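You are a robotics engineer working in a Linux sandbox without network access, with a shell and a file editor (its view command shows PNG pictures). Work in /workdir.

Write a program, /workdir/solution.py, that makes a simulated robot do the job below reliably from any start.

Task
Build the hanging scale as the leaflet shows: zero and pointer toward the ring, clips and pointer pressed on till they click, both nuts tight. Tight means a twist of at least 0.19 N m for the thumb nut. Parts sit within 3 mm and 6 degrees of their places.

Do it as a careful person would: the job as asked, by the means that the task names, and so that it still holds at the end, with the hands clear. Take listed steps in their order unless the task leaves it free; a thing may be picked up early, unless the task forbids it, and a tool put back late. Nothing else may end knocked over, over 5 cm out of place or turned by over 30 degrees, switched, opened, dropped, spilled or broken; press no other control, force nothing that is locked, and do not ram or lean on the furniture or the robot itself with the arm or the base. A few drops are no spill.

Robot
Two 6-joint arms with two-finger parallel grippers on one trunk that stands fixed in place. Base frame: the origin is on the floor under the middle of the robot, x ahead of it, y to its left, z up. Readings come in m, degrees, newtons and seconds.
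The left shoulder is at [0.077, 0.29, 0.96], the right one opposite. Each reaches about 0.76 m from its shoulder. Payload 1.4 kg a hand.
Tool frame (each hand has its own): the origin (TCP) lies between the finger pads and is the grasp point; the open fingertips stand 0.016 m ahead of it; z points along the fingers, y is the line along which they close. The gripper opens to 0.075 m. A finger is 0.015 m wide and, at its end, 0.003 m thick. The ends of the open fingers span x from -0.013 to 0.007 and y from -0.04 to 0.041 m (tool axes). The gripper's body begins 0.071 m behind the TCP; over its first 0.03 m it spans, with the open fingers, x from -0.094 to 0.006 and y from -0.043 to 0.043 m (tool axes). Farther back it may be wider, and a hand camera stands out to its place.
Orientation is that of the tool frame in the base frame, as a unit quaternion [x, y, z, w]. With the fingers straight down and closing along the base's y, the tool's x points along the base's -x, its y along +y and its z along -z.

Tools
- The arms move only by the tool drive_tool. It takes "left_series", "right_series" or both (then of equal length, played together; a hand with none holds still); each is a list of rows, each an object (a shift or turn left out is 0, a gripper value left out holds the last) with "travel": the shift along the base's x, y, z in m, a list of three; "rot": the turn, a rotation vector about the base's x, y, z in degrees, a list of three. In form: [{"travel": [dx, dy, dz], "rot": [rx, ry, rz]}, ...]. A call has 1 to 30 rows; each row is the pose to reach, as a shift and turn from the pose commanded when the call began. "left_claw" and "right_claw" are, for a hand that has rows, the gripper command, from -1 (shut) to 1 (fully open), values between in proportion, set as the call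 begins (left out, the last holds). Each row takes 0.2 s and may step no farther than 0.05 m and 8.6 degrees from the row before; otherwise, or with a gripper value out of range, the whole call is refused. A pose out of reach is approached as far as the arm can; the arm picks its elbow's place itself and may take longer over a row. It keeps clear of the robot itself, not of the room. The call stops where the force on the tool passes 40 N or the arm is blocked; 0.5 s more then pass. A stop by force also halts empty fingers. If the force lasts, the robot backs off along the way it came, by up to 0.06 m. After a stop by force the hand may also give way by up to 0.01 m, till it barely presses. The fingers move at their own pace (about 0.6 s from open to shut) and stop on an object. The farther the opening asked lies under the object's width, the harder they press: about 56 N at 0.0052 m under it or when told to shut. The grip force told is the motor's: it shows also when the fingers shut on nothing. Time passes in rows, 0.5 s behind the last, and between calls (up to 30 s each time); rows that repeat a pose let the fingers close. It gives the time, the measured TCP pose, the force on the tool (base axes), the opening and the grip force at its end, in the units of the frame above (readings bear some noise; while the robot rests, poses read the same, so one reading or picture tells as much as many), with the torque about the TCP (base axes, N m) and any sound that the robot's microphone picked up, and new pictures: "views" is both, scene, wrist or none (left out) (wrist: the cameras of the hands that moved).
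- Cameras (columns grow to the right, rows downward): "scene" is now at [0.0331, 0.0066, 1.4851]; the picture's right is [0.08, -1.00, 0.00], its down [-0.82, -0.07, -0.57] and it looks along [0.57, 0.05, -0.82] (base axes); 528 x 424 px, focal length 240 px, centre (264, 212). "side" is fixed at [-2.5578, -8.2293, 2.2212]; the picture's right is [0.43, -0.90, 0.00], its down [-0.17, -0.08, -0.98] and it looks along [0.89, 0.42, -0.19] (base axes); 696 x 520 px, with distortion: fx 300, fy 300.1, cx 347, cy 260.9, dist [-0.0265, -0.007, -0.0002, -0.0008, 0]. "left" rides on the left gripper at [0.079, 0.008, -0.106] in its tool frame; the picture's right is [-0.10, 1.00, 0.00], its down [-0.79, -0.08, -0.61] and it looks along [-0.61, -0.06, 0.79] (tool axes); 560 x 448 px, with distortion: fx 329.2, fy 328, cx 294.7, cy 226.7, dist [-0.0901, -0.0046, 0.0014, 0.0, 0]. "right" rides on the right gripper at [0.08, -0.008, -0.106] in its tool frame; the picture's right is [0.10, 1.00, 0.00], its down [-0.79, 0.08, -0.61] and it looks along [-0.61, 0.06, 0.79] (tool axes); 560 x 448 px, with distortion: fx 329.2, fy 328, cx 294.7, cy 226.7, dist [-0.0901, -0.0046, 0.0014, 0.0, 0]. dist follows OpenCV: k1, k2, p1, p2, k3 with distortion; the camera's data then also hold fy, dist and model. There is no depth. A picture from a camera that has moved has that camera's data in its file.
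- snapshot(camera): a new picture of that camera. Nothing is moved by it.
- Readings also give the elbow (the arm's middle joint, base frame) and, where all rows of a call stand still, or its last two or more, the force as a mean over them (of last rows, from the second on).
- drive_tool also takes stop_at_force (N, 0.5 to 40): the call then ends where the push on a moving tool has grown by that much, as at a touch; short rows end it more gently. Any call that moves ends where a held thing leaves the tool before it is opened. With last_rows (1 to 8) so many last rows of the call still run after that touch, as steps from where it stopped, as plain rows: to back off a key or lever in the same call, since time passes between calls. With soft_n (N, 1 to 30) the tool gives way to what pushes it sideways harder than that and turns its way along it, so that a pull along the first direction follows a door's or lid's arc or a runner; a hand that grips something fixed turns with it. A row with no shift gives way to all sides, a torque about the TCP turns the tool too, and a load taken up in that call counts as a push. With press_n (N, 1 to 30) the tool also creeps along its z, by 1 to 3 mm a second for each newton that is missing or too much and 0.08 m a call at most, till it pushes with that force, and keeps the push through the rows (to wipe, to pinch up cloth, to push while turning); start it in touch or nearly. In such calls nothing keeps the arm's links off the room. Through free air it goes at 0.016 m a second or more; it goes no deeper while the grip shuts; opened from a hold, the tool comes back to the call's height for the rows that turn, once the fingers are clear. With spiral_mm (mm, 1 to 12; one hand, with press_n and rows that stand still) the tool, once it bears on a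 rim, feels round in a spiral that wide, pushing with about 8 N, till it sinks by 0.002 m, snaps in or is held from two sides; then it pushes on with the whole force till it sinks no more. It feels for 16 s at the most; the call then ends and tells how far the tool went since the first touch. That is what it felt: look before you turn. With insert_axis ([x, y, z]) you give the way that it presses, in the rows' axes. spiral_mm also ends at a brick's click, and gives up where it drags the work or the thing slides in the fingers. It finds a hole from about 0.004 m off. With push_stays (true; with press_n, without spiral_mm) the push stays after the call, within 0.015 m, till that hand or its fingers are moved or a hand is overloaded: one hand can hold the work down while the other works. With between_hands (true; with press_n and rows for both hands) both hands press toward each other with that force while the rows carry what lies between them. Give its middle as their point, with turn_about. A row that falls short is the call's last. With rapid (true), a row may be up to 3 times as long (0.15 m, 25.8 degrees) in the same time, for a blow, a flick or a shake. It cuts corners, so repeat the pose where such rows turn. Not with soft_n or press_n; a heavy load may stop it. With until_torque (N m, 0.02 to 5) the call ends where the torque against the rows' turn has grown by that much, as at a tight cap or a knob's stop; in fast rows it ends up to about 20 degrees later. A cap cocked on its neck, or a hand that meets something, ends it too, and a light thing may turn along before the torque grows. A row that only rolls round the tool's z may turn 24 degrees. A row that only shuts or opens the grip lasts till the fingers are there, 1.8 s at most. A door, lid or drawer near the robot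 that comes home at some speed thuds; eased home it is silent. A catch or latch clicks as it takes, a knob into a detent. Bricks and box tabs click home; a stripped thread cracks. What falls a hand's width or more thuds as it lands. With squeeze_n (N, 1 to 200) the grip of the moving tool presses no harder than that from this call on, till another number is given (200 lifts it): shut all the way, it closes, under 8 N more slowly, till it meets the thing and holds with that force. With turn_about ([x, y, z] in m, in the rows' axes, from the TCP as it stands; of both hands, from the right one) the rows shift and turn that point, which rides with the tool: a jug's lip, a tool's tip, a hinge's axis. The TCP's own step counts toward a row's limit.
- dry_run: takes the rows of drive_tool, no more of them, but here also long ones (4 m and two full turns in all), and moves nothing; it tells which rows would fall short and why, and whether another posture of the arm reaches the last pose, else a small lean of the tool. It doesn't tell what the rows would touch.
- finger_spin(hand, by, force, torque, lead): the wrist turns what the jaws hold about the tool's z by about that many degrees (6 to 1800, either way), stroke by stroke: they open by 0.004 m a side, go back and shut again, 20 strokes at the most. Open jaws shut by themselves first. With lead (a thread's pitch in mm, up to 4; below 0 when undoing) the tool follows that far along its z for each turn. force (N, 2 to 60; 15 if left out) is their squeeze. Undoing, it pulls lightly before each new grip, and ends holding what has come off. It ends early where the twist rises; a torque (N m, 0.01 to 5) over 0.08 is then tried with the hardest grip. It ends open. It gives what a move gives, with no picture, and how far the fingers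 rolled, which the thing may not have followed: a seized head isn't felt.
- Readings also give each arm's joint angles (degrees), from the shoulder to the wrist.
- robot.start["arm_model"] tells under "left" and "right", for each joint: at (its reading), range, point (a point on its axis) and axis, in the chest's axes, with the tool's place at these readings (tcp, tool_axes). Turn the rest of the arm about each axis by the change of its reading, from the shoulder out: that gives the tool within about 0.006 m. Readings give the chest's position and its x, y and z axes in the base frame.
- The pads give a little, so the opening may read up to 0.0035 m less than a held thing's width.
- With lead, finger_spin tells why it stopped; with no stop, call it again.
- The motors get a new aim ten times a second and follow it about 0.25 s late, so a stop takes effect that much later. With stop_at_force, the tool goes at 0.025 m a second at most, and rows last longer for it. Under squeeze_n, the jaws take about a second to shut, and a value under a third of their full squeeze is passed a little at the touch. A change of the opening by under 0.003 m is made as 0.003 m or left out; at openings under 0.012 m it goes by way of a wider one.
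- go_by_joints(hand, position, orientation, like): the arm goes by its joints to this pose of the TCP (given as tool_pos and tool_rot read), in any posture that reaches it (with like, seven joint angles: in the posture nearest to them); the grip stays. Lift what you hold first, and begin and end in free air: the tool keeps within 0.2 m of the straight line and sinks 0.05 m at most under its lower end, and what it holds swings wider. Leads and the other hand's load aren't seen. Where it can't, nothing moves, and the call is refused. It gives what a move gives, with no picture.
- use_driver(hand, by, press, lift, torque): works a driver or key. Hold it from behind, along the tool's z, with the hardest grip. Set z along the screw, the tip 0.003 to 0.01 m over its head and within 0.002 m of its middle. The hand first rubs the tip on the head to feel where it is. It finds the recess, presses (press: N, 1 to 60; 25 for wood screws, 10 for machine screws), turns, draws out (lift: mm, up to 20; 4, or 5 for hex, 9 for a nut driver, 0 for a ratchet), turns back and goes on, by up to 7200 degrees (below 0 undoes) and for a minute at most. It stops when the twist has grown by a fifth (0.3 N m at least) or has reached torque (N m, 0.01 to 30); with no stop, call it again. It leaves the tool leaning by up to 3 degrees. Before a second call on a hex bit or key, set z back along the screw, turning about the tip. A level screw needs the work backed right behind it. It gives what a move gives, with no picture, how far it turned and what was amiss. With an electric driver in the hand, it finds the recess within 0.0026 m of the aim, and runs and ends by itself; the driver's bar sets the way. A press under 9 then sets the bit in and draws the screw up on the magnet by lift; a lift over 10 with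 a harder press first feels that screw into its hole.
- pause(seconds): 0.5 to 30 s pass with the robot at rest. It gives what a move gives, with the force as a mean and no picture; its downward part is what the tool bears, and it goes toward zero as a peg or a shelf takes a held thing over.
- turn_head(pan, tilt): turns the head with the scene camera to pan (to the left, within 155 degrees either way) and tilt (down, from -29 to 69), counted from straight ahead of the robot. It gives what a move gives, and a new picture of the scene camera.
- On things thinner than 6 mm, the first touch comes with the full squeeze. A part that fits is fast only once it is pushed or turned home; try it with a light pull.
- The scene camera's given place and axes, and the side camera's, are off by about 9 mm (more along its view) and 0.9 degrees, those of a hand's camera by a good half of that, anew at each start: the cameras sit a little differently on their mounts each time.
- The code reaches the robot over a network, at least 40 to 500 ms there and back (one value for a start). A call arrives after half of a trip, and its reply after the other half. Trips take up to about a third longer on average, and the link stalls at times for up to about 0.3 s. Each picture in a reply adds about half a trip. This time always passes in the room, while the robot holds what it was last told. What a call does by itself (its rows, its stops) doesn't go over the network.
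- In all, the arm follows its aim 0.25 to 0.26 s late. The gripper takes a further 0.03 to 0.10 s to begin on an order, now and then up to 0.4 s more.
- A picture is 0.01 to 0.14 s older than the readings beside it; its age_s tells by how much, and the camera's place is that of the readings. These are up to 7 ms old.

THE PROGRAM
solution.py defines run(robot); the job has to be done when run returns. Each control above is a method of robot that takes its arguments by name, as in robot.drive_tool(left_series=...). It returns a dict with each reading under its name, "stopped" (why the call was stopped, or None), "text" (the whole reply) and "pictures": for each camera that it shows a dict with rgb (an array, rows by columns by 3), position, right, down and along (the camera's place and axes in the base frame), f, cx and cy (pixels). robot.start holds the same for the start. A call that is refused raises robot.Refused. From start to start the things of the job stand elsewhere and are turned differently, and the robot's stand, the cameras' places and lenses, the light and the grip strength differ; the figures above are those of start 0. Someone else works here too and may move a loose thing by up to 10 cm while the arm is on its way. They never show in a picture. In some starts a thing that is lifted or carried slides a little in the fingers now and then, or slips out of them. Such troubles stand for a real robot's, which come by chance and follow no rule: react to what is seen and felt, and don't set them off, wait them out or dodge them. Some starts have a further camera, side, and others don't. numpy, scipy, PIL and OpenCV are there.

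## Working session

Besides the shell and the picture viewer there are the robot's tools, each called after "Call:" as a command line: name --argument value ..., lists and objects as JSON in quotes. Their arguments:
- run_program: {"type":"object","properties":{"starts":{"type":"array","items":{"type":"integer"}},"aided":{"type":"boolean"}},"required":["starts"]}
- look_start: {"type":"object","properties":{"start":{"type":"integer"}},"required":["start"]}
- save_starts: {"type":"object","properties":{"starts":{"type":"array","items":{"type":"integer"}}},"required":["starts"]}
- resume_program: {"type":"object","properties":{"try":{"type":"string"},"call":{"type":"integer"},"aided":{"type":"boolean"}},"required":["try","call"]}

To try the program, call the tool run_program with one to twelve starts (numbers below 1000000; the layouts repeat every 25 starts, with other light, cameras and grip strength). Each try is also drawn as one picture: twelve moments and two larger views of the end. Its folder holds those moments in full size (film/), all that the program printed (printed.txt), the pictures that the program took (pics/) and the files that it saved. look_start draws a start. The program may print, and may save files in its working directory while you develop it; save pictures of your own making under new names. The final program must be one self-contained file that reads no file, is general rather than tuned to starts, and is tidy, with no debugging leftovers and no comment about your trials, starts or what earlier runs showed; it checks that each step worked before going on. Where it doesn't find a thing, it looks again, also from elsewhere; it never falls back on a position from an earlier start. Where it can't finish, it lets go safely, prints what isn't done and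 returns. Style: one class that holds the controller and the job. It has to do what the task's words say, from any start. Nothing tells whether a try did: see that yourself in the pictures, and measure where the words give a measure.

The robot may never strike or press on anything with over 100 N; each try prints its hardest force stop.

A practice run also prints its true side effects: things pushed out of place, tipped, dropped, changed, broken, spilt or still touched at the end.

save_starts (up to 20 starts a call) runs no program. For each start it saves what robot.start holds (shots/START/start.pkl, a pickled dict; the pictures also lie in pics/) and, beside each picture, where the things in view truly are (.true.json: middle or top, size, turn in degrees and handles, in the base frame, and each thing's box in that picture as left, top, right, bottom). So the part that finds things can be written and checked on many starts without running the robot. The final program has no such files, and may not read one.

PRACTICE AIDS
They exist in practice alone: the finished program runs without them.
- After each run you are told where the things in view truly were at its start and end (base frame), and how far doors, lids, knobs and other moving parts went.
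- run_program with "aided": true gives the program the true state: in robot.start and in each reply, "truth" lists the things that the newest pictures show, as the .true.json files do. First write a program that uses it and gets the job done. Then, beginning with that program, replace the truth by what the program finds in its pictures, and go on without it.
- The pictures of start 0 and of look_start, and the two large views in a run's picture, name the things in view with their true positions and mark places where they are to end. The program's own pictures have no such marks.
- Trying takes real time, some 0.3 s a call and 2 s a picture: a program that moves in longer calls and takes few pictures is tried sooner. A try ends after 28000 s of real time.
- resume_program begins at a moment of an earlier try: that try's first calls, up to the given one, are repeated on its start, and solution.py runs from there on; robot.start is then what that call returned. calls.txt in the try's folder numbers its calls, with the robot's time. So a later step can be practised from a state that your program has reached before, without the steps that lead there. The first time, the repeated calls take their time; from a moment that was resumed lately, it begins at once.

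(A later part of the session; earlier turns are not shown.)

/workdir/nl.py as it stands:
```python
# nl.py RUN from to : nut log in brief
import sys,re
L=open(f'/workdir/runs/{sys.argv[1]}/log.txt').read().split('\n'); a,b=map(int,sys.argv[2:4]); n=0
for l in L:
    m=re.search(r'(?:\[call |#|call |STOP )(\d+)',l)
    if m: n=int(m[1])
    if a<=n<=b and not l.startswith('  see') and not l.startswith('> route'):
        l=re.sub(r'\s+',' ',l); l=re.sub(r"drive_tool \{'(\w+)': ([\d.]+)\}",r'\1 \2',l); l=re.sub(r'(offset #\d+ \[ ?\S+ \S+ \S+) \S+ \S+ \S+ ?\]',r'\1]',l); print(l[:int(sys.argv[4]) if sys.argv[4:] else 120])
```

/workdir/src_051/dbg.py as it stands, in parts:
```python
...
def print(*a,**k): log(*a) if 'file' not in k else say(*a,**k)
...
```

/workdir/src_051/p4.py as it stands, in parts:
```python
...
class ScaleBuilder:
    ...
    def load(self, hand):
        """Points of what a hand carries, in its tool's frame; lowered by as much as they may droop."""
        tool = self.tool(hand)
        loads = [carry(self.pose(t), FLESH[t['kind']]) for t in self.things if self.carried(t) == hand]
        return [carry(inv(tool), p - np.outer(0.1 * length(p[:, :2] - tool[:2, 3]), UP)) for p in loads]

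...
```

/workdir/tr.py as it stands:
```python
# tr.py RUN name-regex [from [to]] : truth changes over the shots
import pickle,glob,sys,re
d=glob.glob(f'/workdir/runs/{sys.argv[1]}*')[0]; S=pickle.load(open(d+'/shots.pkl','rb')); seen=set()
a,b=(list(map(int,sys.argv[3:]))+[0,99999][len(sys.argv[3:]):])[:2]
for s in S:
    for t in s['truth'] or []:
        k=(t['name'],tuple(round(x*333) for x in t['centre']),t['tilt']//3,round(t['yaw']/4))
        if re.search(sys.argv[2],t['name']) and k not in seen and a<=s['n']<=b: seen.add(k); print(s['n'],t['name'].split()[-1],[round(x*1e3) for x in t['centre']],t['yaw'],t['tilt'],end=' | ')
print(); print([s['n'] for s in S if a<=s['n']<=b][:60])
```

```bash
cd /workdir && sed -n '/^def rim_by/,$p' src/p2.py | sed -n '/^def trailed/,$p' | sed -n 8,40p; sed -n '/^def make_grasps/,$p' src/p3.py; python nl.py 051_start117 1015 1110 | grep -v offset | head -20; python tr.py 051_start117 nut 835 870 | tr '|' '\n' | grep -v "812\]"; python tr.py 051_start117 nut 1015 1110 | tr '|' '\n' | grep -v "812\]" | tail -8
```

```text
def alike(kind, T):
    """The poses of a part that can't be told from T. A round part on its side has its x axis level."""
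    if kind in TWO_WAYS:
        return T @ turn('z', [0, 180])
    if kind not in ROUND:
        return T[None]
    if abs(T[2, 2]) > 0.94:
        return T @ turn('z', np.arange(0, 360, 15))
    return T @ turn('z', np.degrees(np.arctan2(-T[2, 0], T[2, 1])) + np.array([0, 180]))


def rests(kind, step):
    """The ways a part can lie on a level top, with its middle over the origin; headings go by so many degrees."""
    turns = turn('z', np.arange(0, 180 if kind in TWO_WAYS + ('case', 'board') else 360, step))
    poses = np.array([*turn('x', [0] if kind == 'pinion' else [0, 180]), *turns @ turn('x', 90)]) if kind in ROUND else turns
    poses = poses @ frame(-MIDDLE[kind])
    poses[:, 2, 3] -= (poses[:, 2, :3] @ POINTS[kind].T).min(1) + poses[:, 2, 3]
    return poses


# ---------------------------------------------------------------- finding parts by their colour and outline

HUES = {'bench': (0, 0), 'blue': (-0.19, 0.59), 'grey': (0.33, 0.22), 'wood': (0.68, -0.15), 'brass': (0.72, -0.9), 'red': (1.4, 0.1)}
GREYS = {'black': (-9, 0.1), 'steel': (-9, 0.9), 'zinc': (0.1, 9), 'paper': (0.2, 9)}  # brightness beside the bench's
DULL = ('black', 'steel', 'zinc', 'wood')


def coloured(view, material):
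    """The pixels of a view that may be of a material. Colours are judged against the green of the bench."""
    if 'hue' not in view:
        L = np.log(cv2.GaussianBlur(view['rgb'].astype(np.float32), (0, 0), 0.8) + 6)
        green = L[(L[..., 1] - L[..., 0] > 0.17) & (L[..., 1] - L[..., 2] > 0.03)]
        L -= np.median(green, 0) if len(green) > 2000 else np.median(L) + np.array([0.1, 0.45, 0.25])
def make_grasps(kind):
    """The tool poses, in a part's frame, that pinch it without touching it elsewhere; with their widths and costs."""
    pitches = np.arange(-180, 180, 7.5) if kind in ROUND else np.r_[-37.5:46:7.5, 50]
    place = frame((0.5, 0, 0))
    own = height_map([(SHAPES[kind], place)], 0)
    tools, widths, costs = [], [], []
    for x, y, z, line, width, depth, cost in PINCHES[kind]:
        for way in (-90,) if kind in ROUND else (-90, 90):
            G = frame(np.array((x, y, z)) * MM) @ turn('z', line + way) @ turn('y', -pitches) @ DOWN @ frame(UP * depth * MM - TIP)
            if kind not in ROUND:
                sunk = (z - depth) * MM - (G @ (0.0067, 0, 0.016, 1))[:, 2].clip(max=(G @ (-0.004, 0, 0.016, 1))[:, 2])
                G[:, 2, 3] += np.maximum(sunk, 0) * (z < 10)
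            if kind == 'case':
                G = G @ frame((0.004, 0, 0))
            for spare, shift in () if kind in ROUND else ((8, 0),) if kind == 'case' else ((4, -1.5), (4, 1.5), (11, 0)):
                along = frame(turn('z', line + way)[:3, 0] * shift * MM)
                G = G[clearance(own, place @ along @ G, gripper_points((width + spare) * MM)) > 0.3 * MM]
            tools.append(G)
            widths += [width * MM] * len(G)
            hidden = (inv(G)[:, 0, 3] < -0.012) & (kind != 'case') & ((kind != 'cover') | (G[:, 2, 2] < -0.95))  # by the fingers
            costs += list(cost + 2.5 * hidden)
    return dict(tool=np.vstack(tools), width=np.array(widths), cost=np.array(costs, float))

 call 1017 press_n 4 r [307.4 19.4 830.2] F [ 1. -0.5 6. ] w 24.1 56.0 
 call 1032 press_n 4 r [307.1 19.9 830.3] F [ 0.5 -1. 6.2] w 24.1 55.8 
 call 1043 press_n 4 r [308.9 18.5 830.1] F [-0.2 0.4 5.7] w 24.1 54.8 
 call 1058 press_n 4 r [307.8 14.8 840.3] F [-0.5 -2.1 6.2] w 24.1 55.8 
Trying again: the nut does not go on.
> empty_hands [call 1059]
 call 1060 stop_at_force 25 r [307.5 13.1 862.8] F [ 0. 0.1 -3. ] w 24.1 56.1 
> put nut [call 1060]
 lower left -0.3 Fz 5.7
 grip w 42.1
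> seek nut [call 1068]
add nut [ 381.9 -110.8 753.3] h4.4 t90.0 #1073
> seek_case [call 1073]
> draw_back [call 1076]
> fit_part nut 1 [call 1076]
<route 8.5 right 31 tilt 37 from [380.7 -94.4 753.3] h4.4 t90.0 to [ 378.3 -107.7 740.8] h75.0 t0.0 cpu 0.7
<route 8.5 right 31 tilt 37 from [380.7 -94.4 753.3] h4.4 t90.0 to [ 378.3 -107.7 740.8] h75.0 t0.0 cpu 0.7
> take nut [call 1076]
 lower left -0.4 Fz 2.1
 grip w 24.4
836 nut [564, 426, 751] 126.0 72 
 846 nut [562, 428, 780] 120.0 72 
 849 nut [376, -126, 764] 22.0 73 
 855 nut [385, -127, 751] 19.0 73 
 869 nut [384, -127, 779] 19.0 73 
 
[836, 838, 840, 846, 849, 855, 858, 861, 863, 869]
 1059 nut [305, 21, 823] -136.0 18 
 1062 nut [381, -106, 775] -151.0 16 
 1068 nut [384, -112, 751] -170.0 72 
 1087 nut [382, -112, 779] -169.0 72 
 1089 nut [381, -108, 772] -87.0 17 
 1097 nut [375, -105, 751] -106.0 71 
 
[1016, 1018, 1023, 1027, 1031, 1033, 1037, 1040, 1042, 1044, 1049, 1053, 1057, 1059, 1062, 1068, 1070, 1073, 1076, 1079, 1082, 1087, 1089, 1097, 1099, 1102, 1105]
```

```bash
cd /workdir && python nl.py 051_start117 1097 1130 | grep -v offset | head -14; python tr.py 051_start117 nut 1105 1135 | tr '|' '\n' | grep -v "812\]" | head; echo; python nl.py 051_start119 740 850 | grep -v "grip w" | awk '/offset/{last=$0; if(p){print; p=0}; next} /press_n/{print last; p=1; next} {print}' | cut -c1-110 | head -60;  python tr.py 051_start119 nut 740 850 | tr '|' '\n' | grep -v "^ *$" | awk '{printf "%s;", $0} END{print ""}' | cut -c1-1500
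```

```text
> seek nut [call 1097]
add nut [ 371.2 -106.1 753. ] h-116.0 t90.8 #1099
<route 9.3 left 19 tilt 53 from [ 386. -113.3 753.3] h64.0 t90.0 to None cpu 0.8
> take nut [call 1099]
 lower left 0.5 Fz 4.5
 grip w 25.2
< take True
> gauge nut [call 1112]
 call 1117 press_n 3 l [326.8 29.8 849.4] F [-0.7 0.2 5.8] w 25.2 55.7 
> insert nut [call 1120]
1105 nut [375, -105, 751] -106.0 71 
 1112 nut [374, -105, 779] -107.0 71 
 1114 nut [324, 30, 850] -36.0 17 
 1116 nut [324, 29, 844] -36.0 18 
 1118 nut [323, 29, 834] -35.0 20 
 1122 nut [301, 18, 837] -36.0 19 
 1125 nut [302, 15, 834] -36.0 19 
 1127 nut [300, 16, 833] -36.0 19 
 1133 nut [300, 16, 825] -36.0 19 
 

 offset #746 [-0.1 -0.6 13.1] true [ 4.4 1.9 14.5 -0. 18. ]
 offset #748 [ 2.1 2.3 -2.6] true [ 5.1 4. -0.5 -0. 19. ]
> insert nut [call 750]
 offset #764 [ 0.3 -0.1 8.8] true [ 4.2 2.1 7.2 -0. 17. ]
 offset #766 [ 2. 2.3 -4.2] true [ 6.4 4.2 -4.8 -0. 18. ]
< insert None
> seek nut [call 777]
add nut [409.3 192.1 753.7] h92.3 t90.0 #781
RELEASE nut #781 est None true [ 37.3 -81.8 -66.8 0. 72. ]
Trying again: the nut is not in its place.
> empty_hands [call 781]
> seek_case [call 781]
> draw_back [call 783]
> fit_part nut 0 [call 783]
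<route 14.1 left 37 tilt 7 from [451. 439.1 761.6] h117.6 t90.0 to [440.5 532. 753.7] h-120.0 t90.0 cpu 0.7
<route inf left 0 tilt 90 from [392.8 191.4 753.7] h92.3 t90.0 to None cpu 0.0
<route 14.1 left 37 tilt 7 from [451. 439.1 761.6] h117.6 t90.0 to [440.5 532. 753.7] h-120.0 t90.0 cpu 0.7
<route 14.1 left 37 tilt 7 from [451. 439.1 761.6] h117.6 t90.0 to [440.5 532. 753.7] h-120.0 t90.0 cpu 0.7
> take nut [call 783]
 lower left 1.5 Fz 1.6
< take True
> put nut [call 795]
 lower left -0.4 Fz 3.2
<route 8.1 left 19 tilt 52 from [443.1 535.8 753.7] h60.1 t90.0 to None cpu 0.7
> take nut [call 803]
 lower left 1.7 Fz 1.4
 STOP 814 drive_tool stopped in row 2 (left hand): the held thing left the tool; the commanded pose is now the
 note 814 stopped in row 2 (left hand): the held thing left the tool; the commanded pose is now the measured o
Trying again: the hand met something, or lost its load.
> empty_hands [call 814]
 call 815 stop_at_force 25 l [410.9 551.3 817.1] F [ 0.5 0. -2.9] w 0.0 43.5 
> seek nut [call 817]
add nut [437.6 557.4 754. ] h-120.7 t90.5 #822
> seek_case [call 822]
> draw_back [call 824]
> fit_part nut 0 [call 824]
<route inf left 0 tilt 90 from [392.8 191.4 753.7] h92.3 t90.0 to None cpu 0.0
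<route 8.3 left 19 tilt 53 from [451.8 549. 753.7] h59.3 t90.0 to None cpu 0.7
<route 8.3 left 19 tilt 53 from [451.8 549. 753.7] h59.3 t90.0 to None cpu 0.7
> take nut [call 824]
 lower left -0.7 Fz 1.9
< take True
> gauge nut [call 834]
 offset #842 [ 0.6 0.5 12.5] true [ 3.6 1.3 7.5 -0. 14. ]
 offset #844 [ 2.6 2.3 3.8] true [ 5.8 3.3 0.5 -0. 15. ]
> insert nut [call 846]
740 nut [487, 141, 860] 107.0 16 ; 740 nut [468, 444, 761] -152.0 90 ; 744 nut [483, 139, 849] 108.0 18 ; 746 nut [481, 139, 847] 108.0 18 ; 748 nut [482, 137, 832] 109.0 19 ; 752 nut [498, 155, 838] 108.0 18 ; 754 nut [499, 157, 834] 108.0 18 ; 757 nut [499, 161, 824] 108.0 17 ; 761 nut [500, 159, 826] 108.0 17 ; 766 nut [499, 155, 813] 108.0 18 ; 769 nut [415, 191, 751] -141.0 72 ; 795 nut [469, 444, 792] -53.0 90 ; 797 nut [431, 537, 768] 93.0 91 ; 803 nut [432, 541, 753] 60.0 90 ; 819 nut [442, 553, 751] 51.0 72 ; 834 nut [443, 554, 782] 57.0 76 ; 836 nut [482, 141, 847] 166.0 14 ; 839 nut [481, 141, 843] 166.0 14 ; 842 nut [481, 140, 840] 167.0 14 ; 844 nut [481, 137, 833] 167.0 15 ; 848 nut [498, 158, 838] 167.0 14 ; 850 nut [498, 158, 833] 167.0 14 ;[740, 744, 746, 748, 752, 754, 757, 761, 764, 766, 769, 772, 775, 777, 779, 781, 783, 785, 788, 795, 797, 803, 806, 809, 819, 822, 824, 826, 828, 834, 836, 839, 842, 844, 848, 850];
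```

```bash
cd /workdir && python nl.py 051_start122 835 880 | grep -v "grip w" | cut -c1-110 | head -24;  python tr.py 051_start122 nut 835 880 | tr '|' '\n' | grep -v "^ *$\|812\]" | awk '{printf "%s;", $0} END{print ""}' | cut -c1-900; echo; python nl.py 051_start118 880 960 | grep -v "grip w" | awk '/offset/{last=$0; if(p){print; p=0}; next} /press_n/{print last; print; p=1; next} {print}' | cut -c1-110 | head -50;  python tr.py 051_start118 "nut|cover" 915 957 | tr '|' '\n' | grep -v "^ *$\|518, 761" | awk '{printf "%s;", $0} END{print ""}' | cut -c1-1100
```

```text
<route 8.5 left 31 tilt 38 from [438.5 157. 753.2] h178.6 t90.0 to [ 378.3 -227.7 740.7] h45.0 t0.0 cpu 0.8
> take nut [call 840]
 lower left 0.4 Fz 2.2
< take True
> put nut [call 849]
 lower left 5.3 Fz 7.8
> seek nut [call 858]
add nut [ 373.7 -224.3 753.5] h-148.5 t90.4 #861
<route 7.3 right 19 tilt 53 from [ 382.3 -238.3 753.2] h31.5 t90.0 to None cpu 0.7
> take nut [call 861]
 lower left -0.3 Fz 1.2
 STOP 870 drive_tool stopped in row 1 (right hand): the held thing left the tool; the commanded pose is now th
 note 870 stopped in row 1 (right hand): the held thing left the tool; the commanded pose is now the measured 
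 lower left 27.5 Fz -3.1
> seek nut [call 872]
add nut [ 357.3 -193.1 758.4] h125.7 t178.0 #874
< take False
<route inf left 0 tilt 0 from [ 357.3 -193.1 773.7] h125.7 t180.0 to None cpu 0.8
<route inf left 0 tilt 0 from [ 357.3 -193.1 773.7] h125.7 t180.0 to None cpu 0.7
> draw_near nut [call 874]
 note 883 heard: thud, thud, thud, thud
 bear 883 [ 3.4 2.1 -7. ] moved [-3. 6.9 -9.3 1.9 1. 0.8] F [-0.6 0.8 -2. ] ud, thud, thud, thud
 840 nut [439, 175, 751] -67.0 72 ; 849 nut [441, 175, 777] -61.0 72 ; 852 nut [376, -226, 770] 146.0 16 ; 858 nut [377, -224, 751] 173.0 71 ; 869 nut [361, -193, 757] -78.0 179 ; 874 nut [361, -193, 756] -78.0 180 ;[840, 842, 844, 849, 852, 858, 861, 863, 865, 869, 874, 878];

 offset #885 [ 0.3 -0.1 8.4] true [1.8 1.5 7.2 0. 1. ]
 call 886 press_n 4 l [420. 100.1 839.9] F [-1.5 -1.3 6.3] w 24.3 57.1 
 offset #887 [ 1.9 1.5 4.8] true [3.7 3.3 4.2 0. 1. ]
 offset #895 [-0.4 0.1 8.6] true [1.6 1.5 7.2 0. 1. ]
 call 896 press_n 4 l [418. 103.5 839.8] F [ 1.6 -2.9 6.7] w 24.3 57.7 
 offset #897 [ 0.9 -1.6 4.7] true [2.1 0. 4.2 0. 1. ]
 offset #901 [-0.1 0.3 8.9] true [1.7 2.3 7.2 0. 1. ]
 call 902 press_n 4 l [419.4 105.1 836. ] F [ 2.9 -4.1 6.2] w 24.3 56.7 
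 offset #903 [-0.5 -0.6 0.9] true [-0.2 -0.1 0.2 0. 0. ]
< insert None
RELEASE nut #908 est [0. 0. 0.] true [-0.2 -0.1 0.2 0. 0. ]
< fit_part None
> tighten 0 [call 908]
 offset #903 [-0.5 -0.6 0.9] true [-0.2 -0.1 0.2 0. 0. ]
 call 914 press_n 3 l [408.1 81.8 841.8] F [1.5 1.2 5.7] w 4.2 0.0 
 call 921 until_torque 0.2 l [425.2 101.6 843.3] F [ 6.8 -0.2 -0.9] w 24.6 56.4 
> seek nut [call 937]
add nut [429.8 102.6 819. ] h0.0 t1.7 #939
RELEASE nut #939 est None true [-0.8 -0.9 0.5 0. 0. ]
Trying again: the nut is not in its place.
> empty_hands [call 939]
> seek_case [call 939]
> draw_back [call 942]
> fit_part nut 0 [call 942]
<route 10.0 left 31 tilt 38 from [380.9 505.7 760.5] h-166.7 t90.0 to [378.3 228.3 739.7] h15.0 t0.0 cpu 0.7
<route 0.5 left 22 tilt 14 from [430.3 102.6 802.5] h150.0 t1.7 to None cpu 0.0
<route 0.5 left 22 tilt 14 from [430.3 102.6 802.5] h150.0 t1.7 to None cpu 0.0
> take nut [call 942]
 lower left 0.7 Fz 1.5
< take True
> gauge nut [call 953]
Trying again: the case has moved.
> empty_hands [call 956]
 call 957 stop_at_force 25 l [413. 53.9 892.9] F [ -1.9 0.6 -14.8] w 25.6 57.2 
> put nut [call 957]
 STOP 958 drive_tool stopped in row 29 (left hand): the force on the tool passed its limit at 55 N (the readin
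 note 958 stopped in row 29 (left hand): the force on the tool passed its limit at 55 N (the readings are from
Trying again: the arm met something on its way, or lost its load.
> empty_hands [call 959]
 call 960 stop_at_force 25 l [353.7 195.5 884.9] F [ 0.5 0.4 -11.6] w 24.3 58.4 
> put nut [call 960]
916 cover [367, 12, 801] 60.0 0 ; 916 nut [420, 105, 818] 48.0 0 ; 928 cover [372, 12, 801] 56.0 0 ; 928 nut [431, 101, 818] -71.0 0 ; 953 cover [374, 20, 813] 55.0 8 ; 953 nut [433, 105, 845] -73.0 8 ; 956 cover [342, 124, 816] -47.0 11 ; 956 nut [416, 50, 844] 105.0 11 ;[916, 928, 931, 934, 937, 939, 942, 945, 947, 953, 956];
```

```bash
cd /workdir && sed -n '/^> tighten 0/,/^Trying/p' runs/051_start118/log.txt | cut -c1-110 | head -40; python ov.py 051_start118 4 330 916:-:130 928:-:200 931:-:200 934:-:200
```

```text
> tighten 0 [call 908]
  see #911 l case 0.82 370 [ 2.9 -1.   0.3  0.5 -0.4  0.2]
  call 914 drive_tool {'press_n': 3} l [408.1  81.8 841.8] F [1.5 1.2 5.7] w 4.2 0.0 
  see #916 l case 0.51 206 [-0.8 -2.2 -0.  -0.   0.   0.1]
  see #916 l case 0.5 199 [-0.2 -2.7 -0.  -0.   0.   0.5]
  see #916 l case 0.71 95 [-1.1 -3.  -0.  -0.   0.   0.1]
  grip w 24.6
  call 921 drive_tool {'until_torque': 0.2} l [425.2 101.6 843.3] F [ 6.8 -0.2 -0.9] w 24.6 56.4 
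  grip w 0.0
  grip w 13.1
  see #928 l case 0.81 270 [ 5.6  2.8 -7.4 -0.2  0.2 -0.8]
  see #928 l case 0.05 2 [ 5.7  2.9 -7.4 -0.2  0.2 -0.8]
  see #928 l nut 0.76 67 [11.7 -0.1 -7.9 -0.2  0.2 -0.8]
  see #931 l case 0.68 365 [-4.  -0.4 -0.1 -0.7  0.7 -0.4]
  see #931 l case 0.03 1 [-4.2 -0.3 -0.1 -0.7  0.7 -0.4]
  see #931 l nut 0.11 4 [ 4.6  2.8 -9.9 -1.   0.9 -1.2]
  see #934 l case 0.6 212 [ 1.2 -0.3 -1.4 -0.2  0.7  0.8]
  see #934 l case 0.24 14 [ 0.8 -0.1 -1.4 -0.2  0.7  0.8]
  see #934 l nut 0.64 34 [  8.6   1.  -12.3  -1.2   1.6  -0.5]
  see #937 l case 0.51 440 [ 1.5  0.6  0.9  0.7 -0.9  0.2]
  see #937 l case 0.6 508 [ 0.2 -3.5 -0.1  0.6 -1.3  0.3]
  see #937 l case 0.3 21 [ 0.5 -2.2 -0.1  0.6 -1.3  0.3]
  see #937 l nut 0.17 15 [  5.2  -0.6 -10.2  -0.6   0.2  -0.1]
> seek nut [call 937]
add nut [429.8 102.6 819. ] h0.0 t1.7 #939
RELEASE nut #939 est None true [-0.8 -0.9  0.5  0.   0. ]
Trying again: the nut is not in its place.
```

View /workdir/v/a.png

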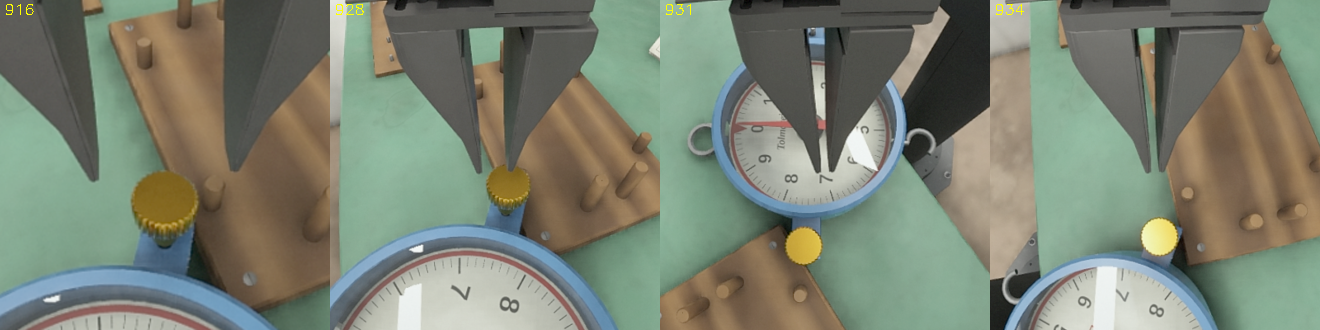

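```bash
cd /workdir
python nl.py 051_start121 440 500 | grep -v "grip w" | cut -c1-130 | head -30; python tr.py 051_start121 bridge 440 520 | tr '|' '\n' | grep -v "^ *$" | awk '{printf "%s;", $0} END{print ""}' | cut -c1-600; echo; python nl.py 051_start124 300 345 | grep -v "grip w" | cut -c1-130 | grep -v "^ File\|^ *~\|^ *\^\|^ self\|^ r=\|^ try\|^ return"| tail -24; python tr.py 051_start124 bridge 0 345 | tr '|' '\n' | grep -v "^ *$" | awk '{printf "%s;", $0} END{print ""}' | cut -c1-400; grep "add bridge" runs/051_start12[14]/log.txt
```

```text
> seek_case [call 494]
Traceback (most recent call last):
 File "solution.py", line 2227, in _persist
 try: ScaleBuilder.persist(s,step,*a)
 ~~~~~~~~~~~~~~~~~~~~^^^^^^^^^^^
 File "solution.py", line 2095, in persist
 return step(*arguments)
 File "solution.py", line 2067, in do_step
 self.fit_part(kind, index)
 ~~~~~~~~~~~~~^^^^^^^^^^^^^
 File "solution.py", line 2197, in f
 r=getattr(ScaleBuilder,name)(s,*a,**k)
 File "solution.py", line 2046, in fit_part
 self.fetch(thing, final.min(0))
 ~~~~~~~~~~^^^^^^^^^^^^^^^^^^^^^
 File "solution.py", line 1748, in fetch
 if self.take(thing, hand, grasp):
 ~~~~~~~~~^^^^^^^^^^^^^^^^^^^^
 File "solution.py", line 2197, in f
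 r=getattr(ScaleBuilder,name)(s,*a,**k)
 File "solution.py", line 1648, in take
 self.seek(thing)
 ~~~~~~~~~^^^^^^^
 File "solution.py", line 2197, in f
 r=getattr(ScaleBuilder,name)(s,*a,**k)
 File "solution.py", line 1522, in seek
 self.find(kind)
 ~~~~~~~~~^^^^^^
 File "solution.py", line 1200, in find
 raise RuntimeError(f'no {kind} found')
440 bridge [444, 344, 758] -91.0 90 ;[440, 443, 446, 449, 452, 455, 458, 461, 464, 466, 468, 470, 473, 476, 479, 482, 485, 487, 490, 492, 494, 496, 498, 501, 503, 505, 508, 510, 513, 516, 518];

CHECKPOINT insert ('pinion', 0) 329 t=656
> draw_back [call 329]
> fit_part bridge 0 [call 329]
<route 3.9 left 38 tilt 15 from [419. 395.9 748.4] h88.5 t0.1 to None cpu 0.0
<route 3.9 left 38 tilt 15 from [419. 395.9 748.4] h88.5 t0.1 to None cpu 0.0
> take bridge [call 329]
< take False
<route inf left 0 tilt 30 from [420. 395.5 747.5] h88.3 t0.3 to None cpu 0.0
<route inf left 0 tilt 30 from [420. 395.5 747.5] h88.3 t0.3 to None cpu 0.0
> draw_near bridge [call 331]
 bear 337 [-2.8 2.8 -7. ] moved [-1.3 0.5 -3.7 -0.3 0.2 -0.5] F [ 2.2 2.8 -3.6] 
> seek bridge [call 338]
add bridge [376. 431.3 747.7] h88.9 t22.1 #340
<route inf left 0 tilt 37 from [377.1 431.3 745.1] h88.9 t22.1 to None cpu 0.0
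<route inf left 0 tilt 37 from [377.1 431.3 745.1] h88.9 t22.1 to None cpu 0.0
> draw_near bridge [call 340]
Traceback (most recent call last):
RuntimeError: the bridge is out of reach

Stopped, as the bridge is out of reach. Not fitted: bridge, clip, clip, dial, pointer, cover, nut, nut
> empty_hands [call 340]
FINAL hook bar [ 0.5 -1.4 -0.5 0. 0. ] | hanger [-0.2 -0.2 0. 0. 0. ] | spring [0.3 0.5 0.5 0. 0. ] | spring [-0.5 0. 0.

2 bridge [421, 393, 751] -91.0 0 ; 340 bridge [380, 428, 747] -91.0 25 ;[2, 4, 6, 8, 10, 12, 14, 16, 18, 20, 23, 25, 27, 29, 31, 33, 35, 38, 41, 44, 47, 50, 53, 56, 58, 60, 63, 65, 68, 70, 72, 75, 77, 84, 86, 92, 94, 97, 99, 105, 107, 114, 116, 119, 121, 124, 127, 129, 131, 133, 135, 138, 145, 147, 153, 156, 158, 165, 167, 169];
runs/051_start121/log.txt:add bridge [441.1 347.1 754.7] h88.6 t2.8 #67
runs/051_start124/log.txt:add bridge [419.  395.9 751.1] h88.5 t0.1 #68
runs/051_start124/log.txt:add bridge [376.  431.3 747.7] h88.9 t22.1 #340
```

```bash
cd /workdir && grep -A14 "fit_part bridge" runs/051_start121/log.txt | cut -c1-130; python tr.py 051_start121 bridge 0 440 | tr '|' '\n' | grep -v "^ *$" | head -5 | cut -c1-60; grep "see #33[01]" runs/051_start124/log.txt | cut -c1-100; N=$(grep -A14 "fit_part bridge" runs/051_start121/log.txt | grep -o "see #[0-9]*" | cut -d'#' -f2 | uniq | head -3 | tr '\n' ' '); echo $N; set -- $N; python ov.py 051_start121 4 330 67:bridge:110 $1:-:200 $2:-:200 $3:-:200 && cp v/a.png v/b.png && python ov.py 051_start124 4 330 68:bridge:110 331:-:200 340:bridge:110 && python - <<'E'
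import cv2,numpy as np
a=cv2.imread('/workdir/v/b.png');b=cv2.imread('/workdir/v/a.png');cv2.imwrite('/workdir/v/a.png',np.vstack([a,b]))
E
```

```text
> fit_part bridge 0 [call 373]
> route bridge [call 373]
<route 6.5 left 39 tilt 9 from [441.2 347.1 752. ] h88.6 t2.8 to [414.2  60.3 740.3] h-150.0 t0.0 cpu 0.3
> route bridge [call 373]
<route 6.5 left 39 tilt 9 from [441.2 347.1 752. ] h88.6 t2.8 to [414.2  60.3 740.3] h-150.0 t0.0 cpu 0.4
> take bridge [call 373]
  see #375 l bridge 0.86 250 [ 0.8 -0.5 -0.7 -0.9 -0.7 -0. ]
  see #378 l bridge 0.8 188 [-0.2  0.2 -0.2 -0.1 -0.   0.1]
  lower left -0.1 Fz 1.3
  grip w 18.9
  see #382 l bridge 0.05 9 [ 0.  0. -0.  0. -0.  0.]
  see #382 l bridge 0.08 13 [ 1.8  0.3 -0.2  0.   0.   0.2]
  see #382 l bridge 0.45 79 [ 6.5  2.3  0.  -2.3  1.8 -0.4]
  see #382 l bridge 0.52 118 [-7.2 -2.   2.9  5.8  1.1  0. ]
  see #382 l bridge 0.45 77 [ 6.5  1.3 -3.2 -4.5  1.4 -0.4]
2 bridge [443, 344, 756] -91.0 33 
 382 bridge [442, 343, 774] -91.0 94 
 388 bridge [444, 344, 758] -91.0 90 
[2, 4, 6, 8, 11, 13, 15, 17, 19, 21, 24, 26, 28, 30, 32, 34,
  see #331 l bridge 1.0 232 [ 0.9 -0.4 -0.9  0.3  0.3 -0.2]
375 378 382
```

View /workdir/v/a.png

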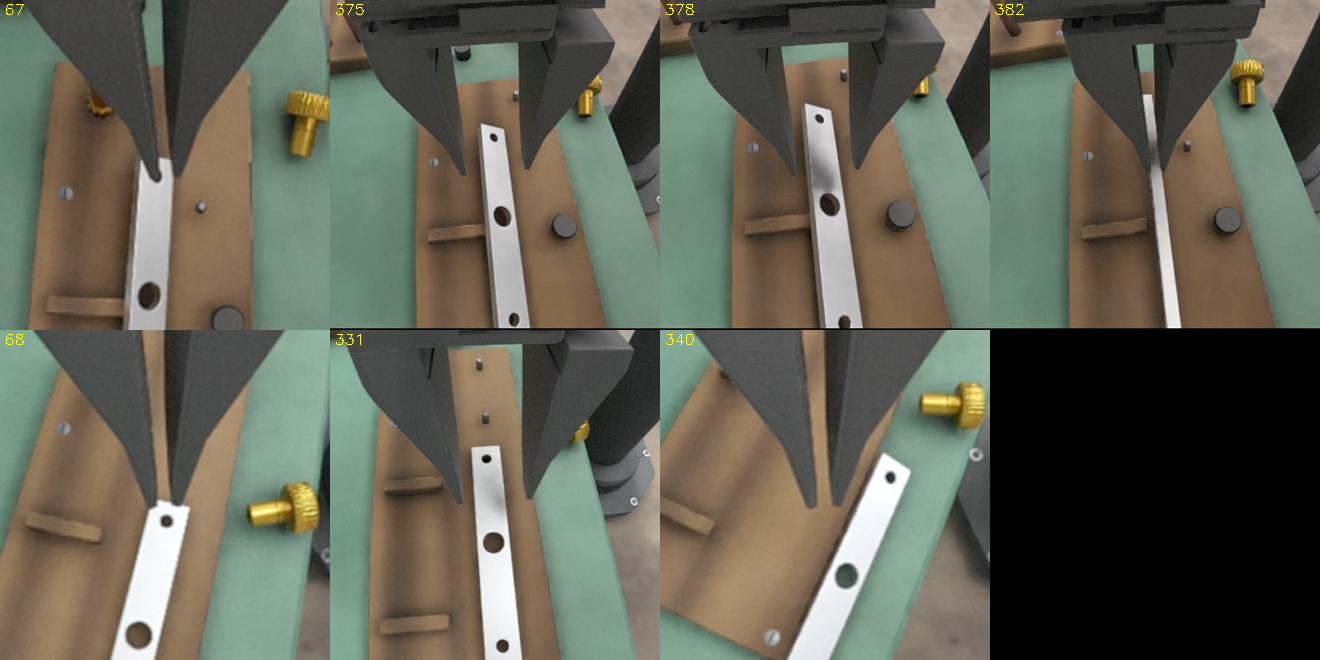

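```bash
cd /workdir && python - <<'E'
import json,glob,collections
D=collections.defaultdict(dict)
for d in glob.glob('/workdir/shots/*'):
    try: n=int(d.split('/')[-1])
    except: continue
    for f in glob.glob(d+'/pics/*.true.json'):
        t=json.load(open(f)); t=t if isinstance(t,list) else t.get('things',t)
        for x in t: D[n%25][(x['name'],tuple(x['centre']))]=x
for n in sorted(D):
    o=[]
    for (nm,c),x in D[n].items():
        k=nm.split()[-1]; z=round(x['foot_top_z'][0]*1e3)
        if k in('case','pinion') and not x['tilt']: continue
        if x['tilt']>2 or z>741 or k in('nut',): o.append('%s t%d z%d'%(k,x['tilt'],z))
    print(n,', '.join(sorted(set(o))))
E
python nl.py 051_start125 200 610 | grep -v "grip w\|offset\|lower left" | cut -c1-120 | sed -n '/fit_part spring 1/,$p' | head -60
```

```text
0 bridge t0 z757, nut t90 z740
1 bridge t0 z757, nut t63 z734, nut t90 z748
2 bridge t0 z757, nut t90 z740, nut t90 z748
3 bridge t5 z748, clip t0 z748, nut t90 z735, nut t90 z740
4 bridge t7 z748, nut t90 z740
5 bridge t0 z757, clip t0 z748, nut t90 z740
6 bridge t0 z757, clip t0 z748, nut t90 z740, nut t94 z740
7 bridge t0 z757, nut t90 z740
8 bridge t0 z757, clip t0 z748, nut t90 z748
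9 bridge t0 z748, nut t90 z740
10 bridge t7 z748, nut t90 z740
11 bridge t7 z748, nut t90 z740
12 bridge t0 z757, clip t0 z748, nut t90 z740
13 bridge t0 z748, nut t90 z740, nut t90 z748
14 bridge t7 z748, nut t90 z740
15 bridge t0 z748, nut t90 z740
16 bridge t0 z757, clip t0 z748, nut t90 z740
17 bridge t0 z757, clip t0 z748, nut t0 z748, nut t90 z740
18 bridge t0 z757, clip t86 z737, nut t90 z740, nut t90 z748
19 bridge t0 z757, nut t90 z740, nut t90 z748
20 bridge t7 z748, clip t0 z748, nut t90 z740
21 bridge t33 z748, clip t0 z748, nut t72 z728, nut t90 z740
22 bridge t0 z757, nut t90 z740, nut t93 z740
23 bridge t7 z748, clip t180 z740, nut t90 z740
24 bridge t0 z748, nut t90 z740
> fit_part spring 1 [call 316]
<route inf left 0 tilt 37 from [740. 89. 742.7] h121.0 t0.7 to None cpu 0.0
<route inf left 0 tilt 37 from [740. 89. 742.7] h121.0 t0.7 to None cpu 0.0
<route inf left 0 tilt 37 from [740. 89. 742.7] h121.0 t0.7 to None cpu 0.0
> draw_near spring [call 316]
 bear 321 [-1.8 3.6 -7. ] moved [-0.7 0.4 -5.4 0.6 0.4 0.2] F [ 4.9 -1.7 -2.9] 
> seek spring [call 323]
add spring [732.1 88. 748.2] h120.9 t1.1 #325
<route inf left 0 tilt 36 from [732.2 88.1 741.7] h120.9 t1.1 to None cpu 0.0
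<route inf left 0 tilt 36 from [732.2 88.1 741.7] h120.9 t1.1 to None cpu 0.0
> draw_near spring [call 325]
 bear 331 [-1.1 -3.8 -7. ] moved [-1.6 2. -5.9 0.6 0.4 -0.3] F [-8.1 2.8 1.6] 
> seek spring [call 333]
add spring [706.1 81.8 747.2] h128.3 t4.8 #337
<route inf left 0 tilt 40 from [706.2 81.3 742.1] h128.3 t4.8 to None cpu 0.0
<route inf left 0 tilt 40 from [706.2 81.3 742.1] h128.3 t4.8 to None cpu 0.0
> draw_near spring [call 337]
 bear 344 [ 1.4 3.8 -7. ] moved [-2.4 1. -3. 0.4 0.7 0.7] F [-4.6 1.6 0. ] 
> seek spring [call 345]
add spring [711.5 89.1 748.5] h127.9 t21.0 #347
<route inf left 0 tilt 43 from [712.8 87.1 742.4] h127.9 t21.0 to None cpu 0.0
<route inf left 0 tilt 43 from [712.8 87.1 742.4] h127.9 t21.0 to None cpu 0.0
> draw_near spring [call 347]
 bear 355 [-0.4 4. -7. ] moved [-1.5 0.2 -3.1 -0.3 0.8 0.2] F [-9.4 -0.9 0.7] 
> seek spring [call 356]
add spring [712.9 100.5 747.2] h128.6 t4.5 #370
<route inf left 0 tilt 36 from [713.3 100.4 742.1] h128.6 t4.5 to None cpu 0.0
<route inf left 0 tilt 36 from [713.3 100.4 742.1] h128.6 t4.5 to None cpu 0.0
> draw_near spring [call 370]
 bear 378 [ 1.3 3.8 -7. ] moved [-1.9 0.3 -3.3 0.1 0.3 -0. ] F [10.6 -1.8 -1.6] 
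> seek spring [call 379]
add spring [717.6 99.9 747.1] h128.5 t9.3 #381
<route inf left 0 tilt 40 from [716.8 100.6 741.6] h128.5 t9.3 to None cpu 0.0
<route inf left 0 tilt 40 from [716.8 100.6 741.6] h128.5 t9.3 to None cpu 0.0
> draw_near spring [call 381]
 bear 388 [-0.3 4. -7. ] moved [-0.7 -0.4 -3.1 0.1 0.1 -0.1] F [11.5 -1.1 -4.2] 
> seek spring [call 389]
add spring [720.2 126.1 748.3] h133.3 t0.2 #391
<route inf left 0 tilt 38 from [720.2 126. 741.8] h133.3 t0.2 to None cpu 0.0
<route inf left 0 tilt 38 from [720.2 126. 741.8] h133.3 t0.2 to None cpu 0.0
> draw_near spring [call 391]
 bear 398 [-0.4 4. -7. ] moved [-0.7 1.7 -1.6 0.2 0. -0.1] F [-1.6 0.9 -0.5] 
> seek spring [call 400]
add spring [719. 225.1 746.7] h134.6 t0.3 #404
<route inf left 0 tilt 37 from [719.1 225.1 741. ] h134.6 t0.3 to None cpu 0.0
<route inf left 0 tilt 37 from [719.1 225.1 741. ] h134.6 t0.3 to None cpu 0.0
> draw_near spring [call 404]
 bear 411 [-3.6 1.8 -7. ] moved [-3.8 -1.6 -2.6 0.1 0.9 -0.6] F [ 0. 0. -3.5] 
> seek spring [call 413]
add spring [673.2 249.8 745.2] h167.0 t2.4 #416
<route inf left 0 tilt 37 from [673.5 249.8 741.1] h167.0 t2.4 to None cpu 0.0
<route inf left 0 tilt 37 from [673.5 249.8 741.1] h167.0 t2.4 to None cpu 0.0
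> draw_near spring [call 416]
 bear 423 [-3.6 1.7 -7. ] moved [-2. 1.3 -4.7 -0.1 0.3 -0.3] F [ 0.3 0.3 -2.3] 
> seek spring [call 425]
> seek_case [call 445]
add spring [669. 252.8 747.3] h168.6 t6.9 #463
<route inf left 0 tilt 41 from [668.3 252.6 742.7] h168.6 t6.9 to None cpu 0.0
<route inf left 0 tilt 41 from [668.3 252.6 742.7] h168.6 t6.9 to None cpu 0.0
> draw_near spring [call 463]
```

```bash
cd /workdir && python nl.py 051_start125 463 610 | grep -v "grip w\|offset\|lower left\|^<route\|^> seek\|^> draw_near\|^ File\|^ *~\|^ *\^\|^ self\|^ r=\|^ try\|^ return" | cut -c1-100 | head -20; python tr.py 051_start125 spring 316 610 | tr '|' '\n' | grep -v "^ *$\|753\]" | awk '{printf "%s;", $0} END{print ""}' | cut -c1-900; python ov.py 051_start125 4 330 318:-:130 327:-:130 339:-:130 349:-:130 372:-:130 406:-:130 418:-:130 465:-:130
```

```text
add spring [669. 252.8 747.3] h168.6 t6.9 #463
 bear 471 [-1.1 3.8 -7. ] moved [-0.6 0.2 -3.8 0.1 0.4 -0.1] F [ 9.6 1.8 -3.2] 
add spring [669.9 254.7 748.1] h173.6 t3.5 #476
 bear 483 [-3.6 1.6 -7. ] moved [-2.5 -1.1 -5.7 0.2 0.9 -0.7] F [ 2.1 0.9 -3.4] 
add spring [673.8 252.8 745.8] h164.4 t2.1 #487
 bear 495 [-2.7 2.9 -7. ] moved [-0.7 -0. -5. -0.1 0.6 -0.2] F [-2.1 -0.9 -2.7] 
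add spring [671.5 255.8 746. ] h166.8 t0.6 #498
 bear 505 [-1.1 3.8 -7. ] moved [-0.7 1.5 -2.7 0.5 0.4 0.3] F [ 7.5 0.8 -2.8] 
add spring [680.3 260.1 746.6] h166.5 t1.5 #508
 bear 514 [-3.7 1.6 -7. ] moved [-3.3 -0.1 -4.9 0.1 0.7 -0.3] F [-0.5 -0.4 -3.1] 
add spring [670.9 263.6 747.1] h169.2 t2.3 #519
 bear 526 [-3.7 1.6 -7. ] moved [-3. 0.4 -2.7 0.1 0.5 0. ] F [-2.5 -0.8 -1.4] 
add spring [670.1 262.9 745.9] h171.3 t4.0 #530
 bear 538 [-4. 0.1 -7. ] moved [-2.3 0.3 -2.7 0.2 0.3 -0.1] F [ 3.6 -0.7 -3.1] 
 316 spring [728, 85, 746] 120.0 0 ; 325 spring [728, 87, 746] 119.0 45 ; 335 spring [702, 79, 746] -52.0 135 ; 347 spring [707, 86, 746] -51.0 135 ; 358 spring [710, 100, 747] -53.0 90 ; 381 spring [713, 102, 746] 131.0 45 ; 391 spring [718, 126, 746] -46.0 135 ; 402 spring [719, 225, 746] -46.0 135 ; 416 spring [673, 249, 746] -13.0 180 ; 427 spring [669, 251, 747] -9.0 90 ; 474 spring [669, 254, 746] 174.0 45 ; 487 spring [675, 253, 746] 165.0 0 ; 498 spring [673, 255, 746] 167.0 45 ; 508 spring [679, 261, 746] 167.0 45 ; 519 spring [672, 263, 746] -12.0 135 ; 543 spring [665, 263, 747] -4.0 90 ;[316, 318, 325, 327, 335, 337, 339, 347, 349, 358, 360, 362, 365, 367, 370, 372, 381, 383, 391, 393, 402, 404, 406, 416, 418, 427, 429, 432, 434, 436, 438, 441, 443, 445, 447, 449, 452, 455, 457, 460, 463, 465, 474, 476, 478, 487, 489, 498, 500, 508, 510, 519, 521, 530, 532, 543, 545, 547, 550
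```

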